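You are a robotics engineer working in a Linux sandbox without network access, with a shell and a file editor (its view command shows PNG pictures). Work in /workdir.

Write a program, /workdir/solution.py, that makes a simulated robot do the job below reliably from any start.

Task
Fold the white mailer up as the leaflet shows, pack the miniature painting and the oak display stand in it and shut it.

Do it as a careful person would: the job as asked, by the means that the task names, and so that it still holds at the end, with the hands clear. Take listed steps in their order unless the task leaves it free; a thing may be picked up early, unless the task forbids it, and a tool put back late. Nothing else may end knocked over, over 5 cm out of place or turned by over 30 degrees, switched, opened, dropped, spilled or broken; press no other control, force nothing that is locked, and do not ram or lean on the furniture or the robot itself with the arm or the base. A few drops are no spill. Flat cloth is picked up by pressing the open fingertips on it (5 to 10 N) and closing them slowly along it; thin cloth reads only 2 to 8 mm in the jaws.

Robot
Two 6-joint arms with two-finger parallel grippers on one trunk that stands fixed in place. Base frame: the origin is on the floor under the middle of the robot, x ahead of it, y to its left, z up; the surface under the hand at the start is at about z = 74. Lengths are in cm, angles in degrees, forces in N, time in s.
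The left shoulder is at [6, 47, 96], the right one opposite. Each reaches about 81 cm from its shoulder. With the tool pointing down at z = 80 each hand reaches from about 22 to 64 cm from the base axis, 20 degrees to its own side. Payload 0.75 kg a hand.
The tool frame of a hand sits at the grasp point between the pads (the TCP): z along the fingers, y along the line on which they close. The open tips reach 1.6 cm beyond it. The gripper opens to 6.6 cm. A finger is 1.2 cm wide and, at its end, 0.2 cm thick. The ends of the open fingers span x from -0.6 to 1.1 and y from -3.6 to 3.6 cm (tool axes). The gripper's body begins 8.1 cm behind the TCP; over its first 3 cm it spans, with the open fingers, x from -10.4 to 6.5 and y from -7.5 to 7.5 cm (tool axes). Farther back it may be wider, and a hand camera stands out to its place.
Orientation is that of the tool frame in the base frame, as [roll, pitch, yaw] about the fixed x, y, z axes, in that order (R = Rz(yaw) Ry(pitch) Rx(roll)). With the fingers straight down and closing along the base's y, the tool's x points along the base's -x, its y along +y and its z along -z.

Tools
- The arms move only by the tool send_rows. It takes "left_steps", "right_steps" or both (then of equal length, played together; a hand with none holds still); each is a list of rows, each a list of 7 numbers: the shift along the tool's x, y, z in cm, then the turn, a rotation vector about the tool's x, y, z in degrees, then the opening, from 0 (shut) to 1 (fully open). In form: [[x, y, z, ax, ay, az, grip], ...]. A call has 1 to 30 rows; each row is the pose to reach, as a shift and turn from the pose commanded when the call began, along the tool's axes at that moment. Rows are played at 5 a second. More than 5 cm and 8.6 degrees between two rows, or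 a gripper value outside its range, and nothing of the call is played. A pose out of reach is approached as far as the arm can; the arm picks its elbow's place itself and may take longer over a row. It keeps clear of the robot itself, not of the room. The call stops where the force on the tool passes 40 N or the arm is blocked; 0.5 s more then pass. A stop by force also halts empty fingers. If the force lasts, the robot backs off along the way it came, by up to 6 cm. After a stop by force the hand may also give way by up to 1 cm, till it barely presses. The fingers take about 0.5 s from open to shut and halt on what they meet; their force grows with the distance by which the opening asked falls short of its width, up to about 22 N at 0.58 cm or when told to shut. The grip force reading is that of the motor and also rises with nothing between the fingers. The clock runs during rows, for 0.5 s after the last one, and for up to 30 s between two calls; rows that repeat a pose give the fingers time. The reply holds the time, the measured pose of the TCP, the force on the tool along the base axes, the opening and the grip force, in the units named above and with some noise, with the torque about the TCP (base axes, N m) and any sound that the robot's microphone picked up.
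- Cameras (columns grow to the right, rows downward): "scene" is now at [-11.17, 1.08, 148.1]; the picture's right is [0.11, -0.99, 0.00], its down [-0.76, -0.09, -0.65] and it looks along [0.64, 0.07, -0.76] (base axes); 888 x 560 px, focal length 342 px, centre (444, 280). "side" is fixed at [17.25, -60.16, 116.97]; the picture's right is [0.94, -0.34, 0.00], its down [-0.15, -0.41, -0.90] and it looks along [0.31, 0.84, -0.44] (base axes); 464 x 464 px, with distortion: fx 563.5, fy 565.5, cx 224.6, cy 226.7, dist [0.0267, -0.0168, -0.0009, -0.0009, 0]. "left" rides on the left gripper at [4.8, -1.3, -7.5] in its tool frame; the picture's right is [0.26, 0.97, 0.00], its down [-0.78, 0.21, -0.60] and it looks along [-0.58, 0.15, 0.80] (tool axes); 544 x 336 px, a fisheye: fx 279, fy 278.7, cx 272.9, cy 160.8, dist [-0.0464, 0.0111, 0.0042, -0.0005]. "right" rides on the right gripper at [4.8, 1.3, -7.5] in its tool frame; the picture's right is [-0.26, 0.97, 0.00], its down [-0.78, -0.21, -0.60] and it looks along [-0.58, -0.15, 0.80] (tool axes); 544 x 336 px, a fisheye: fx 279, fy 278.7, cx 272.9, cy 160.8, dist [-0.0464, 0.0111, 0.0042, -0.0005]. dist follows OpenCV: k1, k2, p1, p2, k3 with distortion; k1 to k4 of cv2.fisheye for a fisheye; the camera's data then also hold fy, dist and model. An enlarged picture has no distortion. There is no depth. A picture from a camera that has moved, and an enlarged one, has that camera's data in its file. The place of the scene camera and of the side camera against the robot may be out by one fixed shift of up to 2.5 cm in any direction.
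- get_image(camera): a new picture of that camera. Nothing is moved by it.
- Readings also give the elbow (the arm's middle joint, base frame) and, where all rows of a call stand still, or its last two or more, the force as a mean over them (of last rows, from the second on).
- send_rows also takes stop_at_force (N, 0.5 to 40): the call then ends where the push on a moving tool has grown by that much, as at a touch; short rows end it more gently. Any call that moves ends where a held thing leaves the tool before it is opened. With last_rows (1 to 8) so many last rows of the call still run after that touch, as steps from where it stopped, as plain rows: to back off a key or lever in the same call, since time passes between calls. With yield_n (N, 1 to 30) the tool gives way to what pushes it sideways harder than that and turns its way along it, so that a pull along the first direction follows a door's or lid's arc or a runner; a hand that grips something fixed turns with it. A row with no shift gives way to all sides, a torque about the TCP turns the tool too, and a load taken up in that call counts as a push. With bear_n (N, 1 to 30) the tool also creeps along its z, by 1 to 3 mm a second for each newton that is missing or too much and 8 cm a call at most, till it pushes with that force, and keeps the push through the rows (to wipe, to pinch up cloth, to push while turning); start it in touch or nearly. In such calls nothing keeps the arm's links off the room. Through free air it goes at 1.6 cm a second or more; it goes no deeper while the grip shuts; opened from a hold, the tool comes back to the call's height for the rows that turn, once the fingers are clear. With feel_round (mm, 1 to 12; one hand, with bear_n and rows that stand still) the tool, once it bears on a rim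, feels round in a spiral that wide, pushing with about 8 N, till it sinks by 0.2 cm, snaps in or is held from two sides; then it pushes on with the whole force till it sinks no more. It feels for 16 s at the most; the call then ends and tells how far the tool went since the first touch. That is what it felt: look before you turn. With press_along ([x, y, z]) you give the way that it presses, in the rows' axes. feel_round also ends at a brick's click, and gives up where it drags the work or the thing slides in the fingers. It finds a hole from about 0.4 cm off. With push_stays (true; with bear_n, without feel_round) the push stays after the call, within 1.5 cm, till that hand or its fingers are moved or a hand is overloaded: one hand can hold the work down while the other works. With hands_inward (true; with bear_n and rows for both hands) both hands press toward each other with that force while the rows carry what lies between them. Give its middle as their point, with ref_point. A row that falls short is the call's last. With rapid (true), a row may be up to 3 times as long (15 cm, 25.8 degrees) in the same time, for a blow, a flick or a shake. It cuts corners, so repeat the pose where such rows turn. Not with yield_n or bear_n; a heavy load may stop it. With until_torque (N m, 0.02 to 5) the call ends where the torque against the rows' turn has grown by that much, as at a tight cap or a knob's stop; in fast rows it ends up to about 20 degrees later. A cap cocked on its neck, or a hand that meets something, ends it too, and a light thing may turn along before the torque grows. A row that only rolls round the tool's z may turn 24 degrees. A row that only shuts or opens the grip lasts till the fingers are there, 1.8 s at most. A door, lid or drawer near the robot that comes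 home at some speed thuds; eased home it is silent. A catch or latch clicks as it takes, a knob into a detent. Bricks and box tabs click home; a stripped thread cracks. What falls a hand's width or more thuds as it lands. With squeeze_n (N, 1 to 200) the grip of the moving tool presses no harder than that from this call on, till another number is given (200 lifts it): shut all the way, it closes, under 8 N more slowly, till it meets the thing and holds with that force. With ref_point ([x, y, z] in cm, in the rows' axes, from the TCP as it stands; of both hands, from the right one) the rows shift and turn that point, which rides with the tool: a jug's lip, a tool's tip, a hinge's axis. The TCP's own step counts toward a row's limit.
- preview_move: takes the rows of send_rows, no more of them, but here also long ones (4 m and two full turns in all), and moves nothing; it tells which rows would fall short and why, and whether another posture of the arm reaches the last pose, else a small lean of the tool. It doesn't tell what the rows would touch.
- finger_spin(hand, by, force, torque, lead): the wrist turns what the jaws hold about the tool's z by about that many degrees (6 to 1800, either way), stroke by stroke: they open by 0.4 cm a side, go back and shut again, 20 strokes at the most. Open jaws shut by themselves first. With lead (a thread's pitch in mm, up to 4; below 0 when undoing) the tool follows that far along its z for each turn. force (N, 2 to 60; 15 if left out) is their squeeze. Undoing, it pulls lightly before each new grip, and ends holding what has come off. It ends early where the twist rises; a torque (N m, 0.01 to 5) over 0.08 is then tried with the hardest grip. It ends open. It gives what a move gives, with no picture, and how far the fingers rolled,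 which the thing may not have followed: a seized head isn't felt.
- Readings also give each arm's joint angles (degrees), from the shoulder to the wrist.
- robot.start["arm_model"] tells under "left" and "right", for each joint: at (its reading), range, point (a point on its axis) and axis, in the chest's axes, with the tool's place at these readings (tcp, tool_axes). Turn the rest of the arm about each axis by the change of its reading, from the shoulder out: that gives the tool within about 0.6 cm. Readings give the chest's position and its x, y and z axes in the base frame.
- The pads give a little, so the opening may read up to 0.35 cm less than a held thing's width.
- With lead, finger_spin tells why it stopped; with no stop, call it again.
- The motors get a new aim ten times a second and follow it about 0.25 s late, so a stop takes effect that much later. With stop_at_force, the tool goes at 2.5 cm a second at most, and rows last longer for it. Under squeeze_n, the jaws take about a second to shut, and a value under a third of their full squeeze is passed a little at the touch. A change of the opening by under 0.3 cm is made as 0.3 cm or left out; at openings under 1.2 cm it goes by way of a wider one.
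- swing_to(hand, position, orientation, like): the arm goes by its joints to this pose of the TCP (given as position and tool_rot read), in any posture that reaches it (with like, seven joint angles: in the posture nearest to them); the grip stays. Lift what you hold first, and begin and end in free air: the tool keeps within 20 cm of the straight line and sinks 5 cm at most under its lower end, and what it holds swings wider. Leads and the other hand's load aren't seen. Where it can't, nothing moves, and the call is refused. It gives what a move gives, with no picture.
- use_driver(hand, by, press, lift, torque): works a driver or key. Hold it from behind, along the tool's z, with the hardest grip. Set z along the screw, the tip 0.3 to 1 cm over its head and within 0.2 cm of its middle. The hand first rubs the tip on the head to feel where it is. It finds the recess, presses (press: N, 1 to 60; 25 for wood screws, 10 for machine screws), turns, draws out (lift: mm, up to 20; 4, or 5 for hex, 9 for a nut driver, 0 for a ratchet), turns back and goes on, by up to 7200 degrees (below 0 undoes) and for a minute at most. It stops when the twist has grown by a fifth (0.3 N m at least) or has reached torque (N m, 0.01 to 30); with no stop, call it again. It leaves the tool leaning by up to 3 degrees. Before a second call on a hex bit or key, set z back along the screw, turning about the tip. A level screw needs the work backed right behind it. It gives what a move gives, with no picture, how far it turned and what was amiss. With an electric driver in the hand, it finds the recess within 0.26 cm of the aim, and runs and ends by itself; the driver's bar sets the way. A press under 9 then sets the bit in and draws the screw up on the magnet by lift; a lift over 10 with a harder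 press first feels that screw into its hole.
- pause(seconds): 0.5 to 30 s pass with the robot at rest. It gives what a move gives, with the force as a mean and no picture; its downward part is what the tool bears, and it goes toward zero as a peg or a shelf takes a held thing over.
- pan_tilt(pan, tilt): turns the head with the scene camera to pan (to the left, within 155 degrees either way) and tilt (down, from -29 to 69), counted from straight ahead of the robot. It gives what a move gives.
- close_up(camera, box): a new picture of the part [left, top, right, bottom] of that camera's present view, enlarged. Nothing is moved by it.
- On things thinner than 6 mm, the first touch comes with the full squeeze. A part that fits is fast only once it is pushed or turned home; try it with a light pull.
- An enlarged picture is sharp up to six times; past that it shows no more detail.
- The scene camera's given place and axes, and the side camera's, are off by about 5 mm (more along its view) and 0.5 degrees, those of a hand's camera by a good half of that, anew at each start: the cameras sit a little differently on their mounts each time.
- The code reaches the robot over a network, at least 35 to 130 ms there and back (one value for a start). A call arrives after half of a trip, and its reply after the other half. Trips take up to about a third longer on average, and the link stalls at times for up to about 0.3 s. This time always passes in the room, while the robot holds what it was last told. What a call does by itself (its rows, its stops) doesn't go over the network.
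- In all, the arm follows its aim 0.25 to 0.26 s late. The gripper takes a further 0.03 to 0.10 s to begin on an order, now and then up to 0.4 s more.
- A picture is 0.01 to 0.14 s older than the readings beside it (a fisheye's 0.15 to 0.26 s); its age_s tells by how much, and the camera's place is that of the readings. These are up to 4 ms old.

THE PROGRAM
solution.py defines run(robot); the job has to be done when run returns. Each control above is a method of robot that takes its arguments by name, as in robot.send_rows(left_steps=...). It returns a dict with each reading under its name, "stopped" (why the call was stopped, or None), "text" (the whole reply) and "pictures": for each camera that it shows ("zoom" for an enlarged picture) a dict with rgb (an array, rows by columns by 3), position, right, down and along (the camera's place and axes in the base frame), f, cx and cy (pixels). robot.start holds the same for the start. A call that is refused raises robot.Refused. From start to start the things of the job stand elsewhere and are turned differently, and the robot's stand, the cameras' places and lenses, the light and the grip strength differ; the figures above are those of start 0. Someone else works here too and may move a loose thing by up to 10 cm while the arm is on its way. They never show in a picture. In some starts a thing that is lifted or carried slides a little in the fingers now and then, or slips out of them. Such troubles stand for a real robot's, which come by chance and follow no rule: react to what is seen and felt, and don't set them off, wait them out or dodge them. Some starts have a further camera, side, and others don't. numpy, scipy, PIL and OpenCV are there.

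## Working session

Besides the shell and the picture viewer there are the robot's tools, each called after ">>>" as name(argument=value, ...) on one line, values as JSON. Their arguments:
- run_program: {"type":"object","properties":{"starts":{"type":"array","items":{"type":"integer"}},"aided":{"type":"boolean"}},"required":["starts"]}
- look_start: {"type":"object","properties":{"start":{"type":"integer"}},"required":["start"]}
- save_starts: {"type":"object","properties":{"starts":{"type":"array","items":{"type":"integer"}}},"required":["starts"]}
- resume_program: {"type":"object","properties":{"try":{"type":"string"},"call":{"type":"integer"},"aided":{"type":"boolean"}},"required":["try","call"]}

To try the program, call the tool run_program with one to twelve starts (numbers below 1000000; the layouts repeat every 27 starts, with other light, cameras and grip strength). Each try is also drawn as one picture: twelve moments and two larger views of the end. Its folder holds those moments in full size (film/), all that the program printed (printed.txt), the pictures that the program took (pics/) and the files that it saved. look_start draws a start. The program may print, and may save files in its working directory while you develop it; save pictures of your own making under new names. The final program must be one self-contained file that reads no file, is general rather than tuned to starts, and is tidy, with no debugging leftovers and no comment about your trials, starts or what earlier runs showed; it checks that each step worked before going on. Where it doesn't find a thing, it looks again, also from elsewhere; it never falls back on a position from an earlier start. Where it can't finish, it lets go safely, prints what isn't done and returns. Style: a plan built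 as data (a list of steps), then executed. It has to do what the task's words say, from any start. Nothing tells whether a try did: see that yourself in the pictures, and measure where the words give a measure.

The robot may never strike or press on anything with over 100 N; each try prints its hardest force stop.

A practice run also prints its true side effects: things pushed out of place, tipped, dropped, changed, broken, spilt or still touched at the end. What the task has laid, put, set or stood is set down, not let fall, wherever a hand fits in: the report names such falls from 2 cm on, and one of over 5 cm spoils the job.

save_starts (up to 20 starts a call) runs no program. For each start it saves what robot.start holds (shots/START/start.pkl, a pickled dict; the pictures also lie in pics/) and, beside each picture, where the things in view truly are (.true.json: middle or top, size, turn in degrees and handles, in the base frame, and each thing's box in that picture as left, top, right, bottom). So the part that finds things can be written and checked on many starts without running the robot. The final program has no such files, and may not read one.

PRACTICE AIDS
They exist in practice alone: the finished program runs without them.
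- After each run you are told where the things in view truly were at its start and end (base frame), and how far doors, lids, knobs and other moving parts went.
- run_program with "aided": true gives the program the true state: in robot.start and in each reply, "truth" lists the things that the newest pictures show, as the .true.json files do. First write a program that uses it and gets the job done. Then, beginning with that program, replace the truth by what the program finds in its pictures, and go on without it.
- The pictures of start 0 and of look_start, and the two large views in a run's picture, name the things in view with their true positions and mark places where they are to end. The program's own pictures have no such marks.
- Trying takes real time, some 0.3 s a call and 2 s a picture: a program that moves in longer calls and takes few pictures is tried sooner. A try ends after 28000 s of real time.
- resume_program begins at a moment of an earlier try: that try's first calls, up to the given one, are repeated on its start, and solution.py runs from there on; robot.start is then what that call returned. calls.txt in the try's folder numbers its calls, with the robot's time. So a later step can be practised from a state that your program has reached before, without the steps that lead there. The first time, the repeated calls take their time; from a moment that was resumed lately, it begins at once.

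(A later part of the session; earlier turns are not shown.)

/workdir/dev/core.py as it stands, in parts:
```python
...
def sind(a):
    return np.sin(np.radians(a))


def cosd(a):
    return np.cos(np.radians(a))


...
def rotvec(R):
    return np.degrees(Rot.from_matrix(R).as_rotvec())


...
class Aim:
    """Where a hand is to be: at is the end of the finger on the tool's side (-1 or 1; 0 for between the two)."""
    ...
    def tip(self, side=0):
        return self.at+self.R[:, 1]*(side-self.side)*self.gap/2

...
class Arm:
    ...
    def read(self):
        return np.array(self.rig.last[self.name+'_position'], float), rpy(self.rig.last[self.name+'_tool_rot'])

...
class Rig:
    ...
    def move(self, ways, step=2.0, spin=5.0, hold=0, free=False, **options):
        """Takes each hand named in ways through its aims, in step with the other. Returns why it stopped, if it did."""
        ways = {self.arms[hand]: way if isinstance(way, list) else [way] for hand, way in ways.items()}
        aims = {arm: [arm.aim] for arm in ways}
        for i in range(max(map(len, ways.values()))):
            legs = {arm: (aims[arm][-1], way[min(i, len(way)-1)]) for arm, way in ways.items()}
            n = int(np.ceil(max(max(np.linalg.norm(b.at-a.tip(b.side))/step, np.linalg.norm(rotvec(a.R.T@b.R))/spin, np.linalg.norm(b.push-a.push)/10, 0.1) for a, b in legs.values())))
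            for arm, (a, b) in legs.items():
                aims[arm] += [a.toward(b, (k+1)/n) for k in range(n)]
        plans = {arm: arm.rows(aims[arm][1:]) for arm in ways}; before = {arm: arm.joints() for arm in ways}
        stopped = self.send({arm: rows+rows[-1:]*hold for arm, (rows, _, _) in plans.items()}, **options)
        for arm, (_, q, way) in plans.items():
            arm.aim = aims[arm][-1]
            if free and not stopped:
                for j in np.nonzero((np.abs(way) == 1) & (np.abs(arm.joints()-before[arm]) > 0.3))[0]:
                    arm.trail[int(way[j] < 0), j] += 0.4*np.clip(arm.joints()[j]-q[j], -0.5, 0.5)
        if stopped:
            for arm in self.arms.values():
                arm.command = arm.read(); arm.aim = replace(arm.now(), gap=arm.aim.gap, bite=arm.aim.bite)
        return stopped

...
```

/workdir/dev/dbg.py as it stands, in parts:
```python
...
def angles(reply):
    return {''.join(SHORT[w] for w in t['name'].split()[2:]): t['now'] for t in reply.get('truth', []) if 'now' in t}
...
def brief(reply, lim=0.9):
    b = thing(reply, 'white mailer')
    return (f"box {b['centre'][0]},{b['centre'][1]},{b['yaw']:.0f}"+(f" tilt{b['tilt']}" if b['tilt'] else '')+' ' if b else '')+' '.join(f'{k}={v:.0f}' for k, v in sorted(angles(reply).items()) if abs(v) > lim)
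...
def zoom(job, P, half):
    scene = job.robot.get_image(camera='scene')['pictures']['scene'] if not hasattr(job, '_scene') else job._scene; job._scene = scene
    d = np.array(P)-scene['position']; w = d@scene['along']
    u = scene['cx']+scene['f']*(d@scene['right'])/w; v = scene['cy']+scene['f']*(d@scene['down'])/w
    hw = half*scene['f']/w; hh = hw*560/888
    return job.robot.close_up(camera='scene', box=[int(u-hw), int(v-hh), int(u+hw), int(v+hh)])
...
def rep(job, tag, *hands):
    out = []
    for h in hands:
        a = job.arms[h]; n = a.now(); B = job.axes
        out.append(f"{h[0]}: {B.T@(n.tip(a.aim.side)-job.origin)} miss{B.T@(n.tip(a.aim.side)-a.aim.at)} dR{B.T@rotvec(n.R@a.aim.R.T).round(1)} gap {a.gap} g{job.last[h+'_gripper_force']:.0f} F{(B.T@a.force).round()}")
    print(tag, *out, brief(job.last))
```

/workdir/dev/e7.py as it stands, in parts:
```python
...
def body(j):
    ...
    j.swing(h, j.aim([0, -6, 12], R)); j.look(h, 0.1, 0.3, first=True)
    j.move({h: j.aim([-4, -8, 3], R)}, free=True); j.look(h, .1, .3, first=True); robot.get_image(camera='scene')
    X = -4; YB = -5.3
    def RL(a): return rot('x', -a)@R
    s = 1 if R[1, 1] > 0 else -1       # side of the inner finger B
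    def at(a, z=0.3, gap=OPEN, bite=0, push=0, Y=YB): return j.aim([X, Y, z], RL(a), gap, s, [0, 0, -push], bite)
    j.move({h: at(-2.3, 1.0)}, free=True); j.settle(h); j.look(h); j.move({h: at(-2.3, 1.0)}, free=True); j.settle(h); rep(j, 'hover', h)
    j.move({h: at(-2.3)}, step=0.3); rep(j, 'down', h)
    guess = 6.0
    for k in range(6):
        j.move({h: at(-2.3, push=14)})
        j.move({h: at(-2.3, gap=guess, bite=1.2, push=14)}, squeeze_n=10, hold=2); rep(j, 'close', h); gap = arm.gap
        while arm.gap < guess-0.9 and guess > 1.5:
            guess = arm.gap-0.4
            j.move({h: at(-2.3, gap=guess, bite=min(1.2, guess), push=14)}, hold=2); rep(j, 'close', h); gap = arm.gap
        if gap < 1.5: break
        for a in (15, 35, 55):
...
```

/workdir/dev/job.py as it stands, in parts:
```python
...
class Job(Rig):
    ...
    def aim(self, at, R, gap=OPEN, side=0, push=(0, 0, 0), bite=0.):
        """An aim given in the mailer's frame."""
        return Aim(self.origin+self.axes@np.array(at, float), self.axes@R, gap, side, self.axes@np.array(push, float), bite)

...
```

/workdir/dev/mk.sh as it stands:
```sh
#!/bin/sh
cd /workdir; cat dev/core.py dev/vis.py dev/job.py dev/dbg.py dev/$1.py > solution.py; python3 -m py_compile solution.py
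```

```bash
cd /workdir; python3 - <<'E'
s=open('dev/core.py').read()
s=s.replace("np.linalg.norm(b.push-a.push)/10, 0.1)","np.linalg.norm(b.push-a.push)/10, abs(b.side*(b.gap-a.gap))/0.6, 0.1)")
open('dev/core.py','w').write(s)
s=open('dev/e7.py').read()
s=s[:s.index('    guess = 6.0')]+'''    j.move({h: at(-2.3, push=12)})
    j.move({h: at(-2.3, gap=6.1, bite=1.2, push=12)}, squeeze_n=10, hold=2); rep(j, 'close', h)
    j.move({h: [at(25, gap=6.0, bite=1.2, push=12), at(55, gap=5.6, bite=1.2, push=12)]}, spin=3); rep(j, 55, h)
    j.move({h: [at(55, push=6), at(12, push=6)]}); rep(j, 'open', h)
    j.move({h: [at(12, gap=5.8, push=12), at(12, gap=5.2, bite=0.3, push=12), at(12, gap=0.3, bite=0.3, push=12)]}, squeeze_n=200); rep(j, 'shut', h); robot.get_image(camera=h)
    def pinch(phi, gap=0.3, r=0.6, push=8):
        j.move({h: j.aim([X, -5.65-r*cosd(phi), 0.15+r*sind(phi)], RL(phi-90), gap, 0, [0, 0, -push*(gap < 1)], 0.3*(gap < 1))}, hold=int(gap > 1)); rep(j, f'pinch {phi} {gap}', h)
    pinch(95, 6.6, 1.)
    pinch(90); pinch(120); robot.get_image(camera=h); pinch(95); pinch(95, 6.6, 1.)
    pinch(90); pinch(138); pinch(95); pinch(95, 6.6, 1.)
    pinch(90); pinch(138); robot.pause(seconds=30); pinch(95); pinch(95, 6.6, 1.); print(brief(robot.pause(seconds=30)))
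    pinch(90); pinch(60); pinch(85); pinch(85, 6.6, 1.)
    pinch(90); pinch(138); pinch(95); pinch(95, 6.6, 1.)
    j.move({h: j.aim([X, -5.65, 10], R)})
    zoom(j, j.origin, 20); print(brief(robot.pause(seconds=5)))
'''
open('dev/e7.py','w').write(s)
s=open('dev/dbg.py').read()
s=s.replace("""miss{B.T@(n.tip(a.aim.side)-a.aim.at)} dR{B.T@rotvec(n.R@a.aim.R.T).round(1)} gap""","""miss{np.linalg.norm(n.tip(a.aim.side)-a.aim.at):.1f} gap""")
open('dev/dbg.py','w').write(s)
E
dev/mk.sh e7
```

```text
(no output)
```

>>> run_program(starts=[4], aided=true)

```text
start 4: the program crashed; ended at 106 s after 35 calls; force stops 2, the hardest at 40 N; side effects: none; picture: runs/026_start4/film.png
truly, at the start (base frame, cm): white mailer middle [36.2, 12.9, 74.1], turned -126.0 degrees; miniature painting middle [35.5, 42.6, 74.9], turned -35.0 degrees; white mailer inside top [36.5, 12.7, 74.3], turned -126.0 degrees; oak display stand middle [43.8, -13.6, 74.8], turned -30.0 degrees; white mailer right wall top middle [27.1, 0.2, 74.1], turned to 0.0 degrees (shut 90.0, open 0.0); white mailer right outer wall middle [29.0, 2.9, 74.1], turned to -0.0 degrees (shut 90.0, open 0.0); white mailer right inner wall middle [25.2, -2.4, 74.1], turned to 0.0 degrees (shut 90.0, open 0.0); white mailer right back ear middle [36.4, -1.4, 74.1], turned to 0.0 degrees (shut 90.0, open 0.0); white mailer right front ear middle [22.6, 8.5, 74.1], turned to -0.0 degrees (shut 90.0, open 0.0); white mailer right lid wing middle [44.1, -5.5, 74.1], turned to 0.0 degrees (shut 90.0, open 0.0); white mailer back wall middle [43.2, 7.9, 74.1], turned to -0.0 degrees (shut 90.0, open 0.0); white mailer front wall middle [29.2, 17.9, 74.1], turned to 0.0 degrees (shut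 90.0, open 0.0); white mailer lid middle [50.1, 3.0, 74.1], turned to -0.0 degrees (shut 90.0, open 0.0); white mailer left front ear middle [36.0, 27.2, 74.1], turned to -0.0 degrees (shut 90.0, open 0.0); white mailer left inner wall middle [47.2, 28.2, 74.1], turned to 0.0 degrees (shut 90.0, open 0.0); white mailer left wall top middle [45.3, 25.6, 74.1], turned to 0.0 degrees (shut 90.0, open 0.0)
truly, at the end (base frame, cm): white mailer middle [41.2, 9.5, 74.2], turned -126.0 degrees; miniature painting middle [35.5, 42.6, 74.9], turned -35.0 degrees; white mailer inside top [41.5, 9.3, 74.3], turned -126.0 degrees; oak display stand middle [43.6, -13.7, 74.8], turned -32.0 degrees; white mailer front wall middle [34.4, 14.4, 75.0], turned to 17.5 degrees (shut 90.0, open 0.0); white mailer left front ear middle [41.2, 23.7, 75.0], turned to 0.0 degrees (shut 90.0, open 0.0); white mailer left outer wall middle [48.4, 19.5, 74.2], turned to 0.1 degrees (shut 90.0, open 0.0); white mailer right front ear middle [27.7, 5.1, 75.0], turned to -0.0 degrees (shut 90.0, open 0.0); white mailer left wall top middle [50.3, 22.1, 74.2], turned to -0.1 degrees (shut 90.0, open 0.0); white mailer left inner wall middle [52.2, 24.7, 74.2], turned to -0.1 degrees (shut 90.0, open 0.0); white mailer right outer wall middle [34.0, -0.5, 74.2], turned to 0.0 degrees (shut 90.0, open 0.0); white mailer back wall middle [48.2, 4.4, 74.2], turned to -0.4 degrees (shut 90.0, open 0.0); white mailer left back ear middle [54.8, 13.8, 74.2], turned to 0.1 degrees (shut 90.0, open 0.0); white mailer right wall top middle [32.1, -3.1, 74.2], turned to -0.0 degrees (shut 90.0, open 0.0); white mailer right back ear middle [41.3, -4.8, 74.2], turned to 0.1 degrees (shut 90.0, open 0.0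); white mailer right inner wall middle [30.2, -5.7, 74.2], turned to -0.0 degrees (shut 90.0, open 0.0)
truly, parts that move: white mailer right wall top turns from 90 (shut) to 0 (open) degrees: 0 at the start, 0 to 0 on the way, -0 at the end; white mailer right outer wall turns from 90 (shut) to 0 (open) degrees: -0 at the start, -0 to 0.2 on the way, 0 at the end; white mailer right inner wall turns from 90 (shut) to 0 (open) degrees: 0 at the start, 0 to 0 on the way, -0 at the end; white mailer right back ear turns from 90 (shut) to 0 (open) degrees: 0 at the start, 0 to 0.1 on the way, 0.1 at the end; white mailer right front ear turns from 90 (shut) to 0 (open) degrees: -0 at the start, -0 to -0 on the way, -0 at the end; white mailer right lid wing turns from 90 (shut) to 0 (open) degrees: 0 at the start, 0 to 0 on the way, 0 at the end; white mailer back wall turns from 90 (shut) to 0 (open) degrees: -0 at the start, -0.9 to -0 on the way, -0.4 at the end; white mailer front wall turns from 90 (shut) to 0 (open) degrees: 0 at the start, 0 to 57.8 on the way, 17.5 at the end
assed its limit at 40 N (the readings are from after the stop); the commanded pose is now the measured one']
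pinch 120 0.3 l: [-3.97 -4.91  2.06] miss0.0 gap 2.88 g4 F[ 2. 10.  1.] box 39.8,10.1,-125 f=28
pinch 95 0.3 l: [-4.01 -5.49  0.8 ] miss0.1 gap 0.0 g20 F[ 2. 14. -7.] box 40.9,9.4,-126 tilt9 f=14
pinch 95 6.6 l: [-3.91 -5.07  1.63] miss0.7 gap 6.57 g0 F[ -1.  -3. -10.] box 42.7,7.3,-129 tilt4 f=16
pinch 90 0.3 l: [-3.93 -5.61  0.91] miss0.2 gap 0.0 g20 F[ 1. 14. -6.] box 40.9,9.4,-126 tilt7 f=13
pinch 138 0.3 l: [-4.1  -5.03  0.94] miss0.4 gap 0.0 g20 F[ -1. -21.   6.] box 41.1,9.3,-126 tilt7 f=12
pinch 95 0.3 l: [-3.97 -5.54  0.81] miss0.1 gap 0.0 g20 F[ 1. 13. -5.] box 40.9,9.5,-126 tilt4 Lout=1 f=9
pinch 95 6.6 l: [-4.   -5.4   1.13] miss0.2 gap 6.59 g0 F[-0. -6. -6.] box 39.2,11.2,-123 f=18
pinch 90 0.3 l: [-3.88 -5.38  1.37] miss0.7 gap 0.0 g19 F[ 2. 10. -1.] box 41.0,9.4,-126 tilt3 f=13
pinch 138 0.3 l: [-4.09 -4.8   0.89] miss0.5 gap 0.0 g18 F[ -2. -21.   5.] box 41.1,9.3,-127 tilt8 f=12
pinch 95 0.3 l: [-3.9  -5.59  0.89] miss0.2 gap 0.0 g18 F[ 2. 13. -6.] box 40.8,9.6,-126 tilt2 f=8
pinch 95 6.6 l: [-3.96 -5.54  1.16] miss0.0 gap 6.57 g0 F[ 0. -5. -7.] box 39.4,11.1,-124 f=18
box 39.4,11.1,-124 f=18
pinch 90 0.3 l: [-3.96 -5.68  0.99] miss0.2 gap 0.0 g19 F[ 1. 13. -6.] box 41.2,9.5,-126 f=18
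Traceback (most recent call last):
  File "solution.py", line 500, in run
    try: body(j)
         ~~~~^^^
  File "solution.py", line 525, in body
    pinch(90); pinch(60); pinch(85); pinch(85, 6.6, 1.)
               ~~~~~^^^^
  File "solution.py", line 520, in pinch
    j.move({h: j.aim([X, -5.65-r*cosd(phi), 0.15+r*sind(phi)], RL(phi-90), gap, 0, [0, 0, -push*(gap < 1)], 0.3*(gap < 1))}, hold=int(gap > 1)); rep(j, f'pinch {phi} {gap}', h)
    ~~~~~~^^^^^^^^^^^^^^^^^^^^^^^^^^^^^^^^^^^^^^^^^^^^^^^^^^^^^^^^^^^^^^^^^^^^^^^^^^^^^^^^^^^^^^^^^^^^^^^^^^^^^^^^^^^^^^^^^^^^^^^^^^^^^^^^^^^^^
  File "solution.py", line 185, in move
    plans = {arm: arm.rows(aims[arm][1:]) for arm in ways}; before = {arm: arm.joints() for arm in ways}
                  ~~~~~~~~^^^^^^^^^^^^^^^
  File "solution.py", line 155, in rows
    raise Failed(f'the {self.name} hand cannot reach {aim.at.round(1)}')
<run_path>.Failed: the left hand cannot reach [33.7 19.6 74.7]
```

```bash
cd /workdir; head -14 $(ls -d runs/* | tail -1)/printed.txt | tail -9 | cut -c1-220
```

```text
hover l: [-3.98 -5.32  0.94] miss0.1 gap 6.59 g0 F[ 1.  5. -8.] box 36.2,12.9,-126 
down l: [-4.04 -5.19  0.38] miss0.1 gap 6.59 g0 F[-1. -4.  8.] box 36.2,12.9,-126 
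close l: [-4.06 -5.36  0.35] miss0.1 gap 6.16 g10 F[ -3. -16.  22.] box 36.1,13.0,-126 
55 l: [-4.31 -5.59  0.48] miss0.5 gap 5.6 g10 F[ -2. -19.  22.] box 36.1,12.9,-126 f=58
open l: [-4.1  -5.51  0.35] miss0.2 gap 6.5 g0 F[-1.  8.  6.] box 36.2,12.8,-126 f=25
  ! ['stopped in row 6 (left hand): the force on the tool passed its limit at 40 N (the readings are from after the stop); the commanded pose is now the measured one']
shut l: [-3.91 -7.69  1.66] miss0.0 gap 4.21 g4 F[-0. -0. -1.] box 37.0,12.1,-126 f=32
pinch 95 6.6 l: [-3.99 -5.32  1.21] miss0.2 gap 6.59 g0 F[ 2. 14. -8.] box 38.0,11.2,-126 f=23
pinch 90 0.3 l: [-3.83 -5.19  1.43] miss0.8 gap 2.81 g26 F[ 0.  6. 11.] box 39.4,10.3,-126 f=26
```

```bash
cd /workdir; python3 - <<'E'
s=open('dev/e7.py').read()
a=s.index("    j.move({h: [at(55, push=6), at(12, push=6)]})"); b=s.index("    def pinch")
s=s[:a]+'''    j.move({h: [at(55, push=3), at(-2, push=3)]}); rep(j, 'open', h)
    for k in range(2):
        g0 = 0.2+5.9*cosd(angles(j.last)['f'])
        j.move({h: at(-2, gap=g0, bite=0.6, push=6)}, hold=1); rep(j, 'close', h)
        j.move({h: at(50, gap=g0-0.3, bite=0.6, push=6)}, spin=3); rep(j, 50, h)
        j.move({h: [at(50, push=3), at(-2, push=3)]}); rep(j, 'open', h)
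    j.move({h: [at(-2, gap=4.5, push=3), at(-2, gap=0.3, bite=0.3, push=3)]}, squeeze_n=200); rep(j, 'shut', h); robot.get_image(camera=h)
    if arm.gap > 1: return
'''+s[b:]
s=s.replace("push=8):","push=5):").replace("pinch(90); pinch(60); pinch(85); pinch(85, 6.6, 1.)","pinch(90); pinch(75); pinch(85, 6.6, 1.)")
open('dev/e7.py','w').write(s)
s=open('dev/dbg.py').read()
s+='''
CKPT = {}
def mark(job, name):
    CKPT[round(job.last['time'], 1)] = (name, pickle.dumps({k: v for k, v in job.__dict__.items() if k not in ('robot', 'last', 'arms', '_scene')}),
        pickle.dumps({h: {k: (v.__dict__ if k == 'aim' else v) for k, v in a.__dict__.items() if k != 'rig'} for h, a in job.arms.items()}))
    pickle.dump(CKPT, open('ckpt.pkl', 'wb'))
def restore(job):
    """Name of the step that was last done, when resumed."""
    if job.last['time'] < 0.05: return None
    t = min(SAVED, key=lambda k: abs(k-job.last['time'])); name, a, b = SAVED[t]; CKPT.update({k: v for k, v in SAVED.items() if k <= t})
    job.__dict__.update(pickle.loads(a))
    for h, d in pickle.loads(b).items(): job.arms[h].__dict__.update({**d, 'aim': Aim(**d['aim'])})
    print('resumed after', name, t, job.last['time']); return name
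'''
open('dev/dbg.py','w').write(s)
E
cat > dev/mk.sh <<'E'
#!/bin/sh
# mk.sh eN [RUN]: builds solution.py; with RUN embeds that run's checkpoints and lists their call numbers
cd /workdir; cat dev/core.py dev/vis.py dev/job.py dev/dbg.py dev/$1.py > solution.py
[ -n "$2" ] && python3 - $2 <<'P'
import sys,glob,pickle,base64,zlib
d=glob.glob(f'/workdir/runs/{int(sys.argv[1]):03d}_*')[0]; raw=open(d+'/ckpt.pkl','rb').read(); ck=pickle.loads(raw)
open('/workdir/solution.py','a').write(f"\nimport base64, zlib\nSAVED = pickle.loads(zlib.decompress(base64.b64decode({base64.b64encode(zlib.compress(raw))!r})))\n")
calls=[l.split() for l in open(d+'/calls.txt') if l[0].isdigit()]
print(d.split('/')[-1], '; '.join(f"{v[0]}@{min(calls,key=lambda c:abs(float(c[1])-t))[0]}" for t,v in list(ck.items())[-8:]))
P
python3 -m py_compile solution.py
E
dev/mk.sh e7
```

```text
(no output)
```

>>> run_program(starts=[4], aided=true)

```text
start 4: the program ran to its end; ended at 145 s after 52 calls; force stops 0; side effects: none; picture: runs/027_start4/film.png
truly, at the start (base frame, cm): white mailer middle [36.2, 12.9, 74.1], turned -126.0 degrees; miniature painting middle [35.5, 42.6, 74.9], turned -35.0 degrees; white mailer inside top [36.5, 12.7, 74.3], turned -126.0 degrees; oak display stand middle [43.8, -13.6, 74.8], turned -30.0 degrees; white mailer right wall top middle [27.1, 0.2, 74.1], turned to 0.0 degrees (shut 90.0, open 0.0); white mailer right outer wall middle [29.0, 2.9, 74.1], turned to -0.0 degrees (shut 90.0, open 0.0); white mailer right inner wall middle [25.2, -2.4, 74.1], turned to 0.0 degrees (shut 90.0, open 0.0); white mailer right back ear middle [36.4, -1.4, 74.1], turned to 0.0 degrees (shut 90.0, open 0.0); white mailer right front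 ear middle [22.6, 8.5, 74.1], turned to -0.0 degrees (shut 90.0, open 0.0); white mailer right lid wing middle [44.1, -5.5, 74.1], turned to 0.0 degrees (shut 90.0, open 0.0); white mailer back wall middle [43.2, 7.9, 74.1], turned to -0.0 degrees (shut 90.0, open 0.0); white mailer front wall middle [29.2, 17.9, 74.1], turned to 0.0 degrees (shut 90.0, open 0.0); white mailer lid middle [50.1, 3.0, 74.1], turned to -0.0 degrees (shut 90.0, open 0.0); white mailer left front ear middle [36.0, 27.2, 74.1], turned to -0.0 degrees (shut 90.0, open 0.0); white mailer left inner wall middle [47.2, 28.2, 74.1], turned to 0.0 degrees (shut 90.0, open 0.0); white mailer left wall top middle [45.3, 25.6, 74.1], turned to 0.0 degrees (shut 90.0, open 0.0)
truly, at the end (base frame, cm): white mailer middle [36.0, 13.0, 74.2], turned -126.0 degrees; miniature painting middle [35.5, 42.6, 74.9], turned -35.0 degrees; white mailer inside top [36.4, 12.7, 74.3], turned -126.0 degrees; oak display stand middle [43.8, -13.6, 74.8], turned -30.0 degrees; white mailer front wall middle [31.1, 16.5, 77.0], turned to 81.5 degrees (shut 90.0, open 0.0); white mailer left front ear middle [37.8, 25.9, 76.9], turned to -1.3 degrees (shut 90.0, open 0.0); white mailer left outer wall middle [43.2, 22.9, 74.2], turned to 0.0 degrees (shut 90.0, open 0.0); white mailer left wall top middle [45.2, 25.6, 74.2], turned to -0.0 degrees (shut 90.0, open 0.0); white mailer right front ear middle [24.3, 7.3, 76.9], turned to -1.3 degrees (shut 90.0, open 0.0); white mailer back wall middle [43.0, 7.9, 74.2], turned to -0.0 degrees (shut 90.0, open 0.0); white mailer left inner wall middle [47.1, 28.2, 74.2], turned to -0.0 degrees (shut 90.0, open 0.0); white mailer left back ear middle [49.6, 17.3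, 74.2], turned to 0.4 degrees (shut 90.0, open 0.0); white mailer right outer wall middle [28.8, 3.0, 74.2], turned to 0.0 degrees (shut 90.0, open 0.0); white mailer right wall top middle [26.9, 0.3, 74.2], turned to 0.0 degrees (shut 90.0, open 0.0); white mailer right back ear middle [36.2, -1.3, 74.2], turned to 0.1 degrees (shut 90.0, open 0.0); white mailer lid middle [49.8, 3.0, 74.2], turned to 0.0 degrees (shut 90.0, open 0.0)
truly, parts that move: white mailer right wall top turns from 90 (shut) to 0 (open) degrees: 0 at the start, 0 to 0 on the way, 0 at the end; white mailer right outer wall turns from 90 (shut) to 0 (open) degrees: -0 at the start, -0 to 0.2 on the way, 0 at the end; white mailer right inner wall turns from 90 (shut) to 0 (open) degrees: 0 at the start, 0 to 0 on the way, -0 at the end; white mailer right back ear turns from 90 (shut) to 0 (open) degrees: 0 at the start, 0 to 0.1 on the way, 0.1 at the end; white mailer right front ear turns from 90 (shut) to 0 (open) degrees: -0 at the start, -3 to -0 on the way, -1.3 at the end; white mailer right lid wing turns from 90 (shut) to 0 (open) degrees: 0 at the start, 0 to 0 on the way, 0 at the end; white mailer back wall turns from 90 (shut) to 0 (open) degrees: -0 at the start, -0 to -0 on the way, -0 at the end; white mailer front wall turns from 90 (shut) to 0 (open) degrees: 0 at the start, 0 to 136.9 on the way, 81.5 at the end

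close l: [-3.91 -5.51  0.31] miss0.2 gap 4.37 g0 F[ -0. -11.  19.] box 36.3,12.9,-126 f=36
50 l: [-4.11 -5.34  0.42] miss0.2 gap 4.82 g8 F[ -1. -18.  15.] box 36.2,12.8,-126 f=80
open l: [-3.86 -5.34  0.3 ] miss0.2 gap 6.59 g0 F[ 2. 11. -1.] box 36.3,12.8,-126 f=42
shut l: [-3.89 -5.2   0.3 ] miss0.2 gap 0.34 g9 F[ -1. -16.  12.] box 36.4,12.7,-126 f=82
pinch 95 6.6 l: [-3.93 -5.42  1.04] miss0.2 gap 6.59 g0 F[ -2. -13.   3.] box 37.5,11.8,-127 f=42
pinch 90 0.3 l: [-3.96 -4.86  1.49] miss1.1 gap 0.21 g26 F[ 0. 13.  9.] box 36.9,12.4,-126 f=86
pinch 120 0.3 l: [-4.11 -4.8   1.36] miss0.9 gap 0.21 g26 F[-0. -8. 16.] box 36.3,12.7,-126 f=116
pinch 95 0.3 l: [-3.95 -5.3   1.45] miss0.8 gap 0.2 g26 F[-1.  7. 14.] box 36.3,12.7,-126 f=95
pinch 95 6.6 l: [-3.98 -5.64  0.88] miss0.3 gap 6.58 g0 F[ 1. -0.  2.] box 36.6,12.6,-126 f=59
pinch 90 0.3 l: [-3.98 -5.7   0.53] miss0.2 gap 0.2 g26 F[ 1. 14. -1.] box 36.2,13.0,-125 f=89
pinch 138 0.3 l: [-4.1  -5.38  0.55] miss0.2 gap 0.24 g26 F[ -2. -19.   8.] box 36.2,12.9,-125 f=134
pinch 95 0.3 l: [-3.97 -5.66  0.6 ] miss0.2 gap 0.2 g26 F[ 1. 12.  0.] box 36.2,13.0,-125 f=95
pinch 95 6.6 l: [-3.95 -5.72  1.  ] miss0.2 gap 6.59 g0 F[ 0. -1. -9.] box 36.2,13.0,-125 f=70
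pinch 90 0.3 l: [-3.94 -5.61  0.77] miss0.1 gap 0.2 g26 F[ 1. 12.  0.] box 36.2,12.9,-126 f=89
pinch 138 0.3 l: [-4.06 -5.24  0.61] miss0.1 gap 0.21 g26 F[ -1. -18.  11.] box 36.1,12.9,-125 LfE=-1 RfE=-1 f=136
pinch 95 0.3 l: [-3.96 -5.68  0.78] miss0.1 gap 0.2 g26 F[-0. 11.  2.] box 36.1,12.9,-125 LfE=-1 RfE=-1 f=95
pinch 95 6.6 l: [-3.92 -5.62  1.02] miss0.2 gap 6.58 g0 F[ 1. -2. -9.] box 36.1,12.9,-125 LfE=-1 RfE=-1 f=82
box 36.1,12.9,-125 LfE=-1 RfE=-1 f=82
pinch 90 0.3 l: [-4.04 -5.7   0.73] miss0.1 gap 0.2 g26 F[ 1. 15. -0.] box 36.1,12.9,-126 LfE=-1 RfE=-1 f=89
pinch 75 0.3 l: [-3.82 -5.79  0.73] miss0.2 gap 0.2 g27 F[2. 7. 1.] box 36.2,12.9,-126 LfE=-1 RfE=-1 f=75
pinch 85 6.6 l: [-3.97 -5.61  1.08] miss0.1 gap 6.59 g0 F[ -0. -12.   3.] box 36.2,12.9,-126 LfE=-1 RfE=-1 f=75
pinch 90 0.3 l: [-4.01 -5.57  0.85] miss0.1 gap 0.2 g26 F[ -1. -10.  12.] box 36.2,12.9,-126 LfE=-1 RfE=-1 f=89
pinch 138 0.3 l: [-4.16 -5.21  0.64] miss0.2 gap 0.2 g26 F[ -1. -15.  12.] box 36.0,13.0,-126 LfE=-2 RfE=-2 f=136
pinch 95 0.3 l: [-4.05 -5.7   0.85] miss0.1 gap 0.2 g26 F[-0.  9.  6.] box 36.0,13.0,-126 LfE=-1 RfE=-1 f=95
pinch 95 6.6 l: [-4.1  -5.62  1.09] miss0.1 gap 6.58 g0 F[-1. -3. -9.] box 36.0,13.0,-126 LfE=-1 RfE=-1 f=82
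box 36.0,13.0,-126 LfE=-1 RfE=-1 f=82
```

```bash
cd /workdir; head -22 $(ls -d runs/* | tail -1)/printed.txt | tail -14 | cut -c1-220
```

```text
55 l: [-4.21 -5.59  0.44] miss0.4 gap 5.59 g10 F[ -2. -19.  22.] box 36.2,12.9,-125 f=58
open l: [-3.92 -5.34  0.29] miss0.1 gap 6.52 g0 F[0. 7. 1.] box 36.4,12.7,-126 f=25
close l: [-3.92 -5.49  0.29] miss0.2 gap 5.05 g3 F[ -1. -15.  19.] box 36.3,12.8,-126 f=25
50 l: [-4.06 -5.44  0.49] miss0.2 gap 4.77 g5 F[ -2. -15.  12.] box 36.3,12.8,-126 f=78
open l: [-3.83 -5.29  0.31] miss0.2 gap 6.59 g0 F[ 4. 11.  0.] box 36.4,12.7,-126 f=36
close l: [-3.91 -5.51  0.31] miss0.2 gap 4.37 g0 F[ -0. -11.  19.] box 36.3,12.9,-126 f=36
50 l: [-4.11 -5.34  0.42] miss0.2 gap 4.82 g8 F[ -1. -18.  15.] box 36.2,12.8,-126 f=80
open l: [-3.86 -5.34  0.3 ] miss0.2 gap 6.59 g0 F[ 2. 11. -1.] box 36.3,12.8,-126 f=42
shut l: [-3.89 -5.2   0.3 ] miss0.2 gap 0.34 g9 F[ -1. -16.  12.] box 36.4,12.7,-126 f=82
pinch 95 6.6 l: [-3.93 -5.42  1.04] miss0.2 gap 6.59 g0 F[ -2. -13.   3.] box 37.5,11.8,-127 f=42
pinch 90 0.3 l: [-3.96 -4.86  1.49] miss1.1 gap 0.21 g26 F[ 0. 13.  9.] box 36.9,12.4,-126 f=86
pinch 120 0.3 l: [-4.11 -4.8   1.36] miss0.9 gap 0.21 g26 F[-0. -8. 16.] box 36.3,12.7,-126 f=116
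pinch 95 0.3 l: [-3.95 -5.3   1.45] miss0.8 gap 0.2 g26 F[-1.  7. 14.] box 36.3,12.7,-126 f=95
pinch 95 6.6 l: [-3.98 -5.64  0.88] miss0.3 gap 6.58 g0 F[ 1. -0.  2.] box 36.6,12.6,-126 f=59
```

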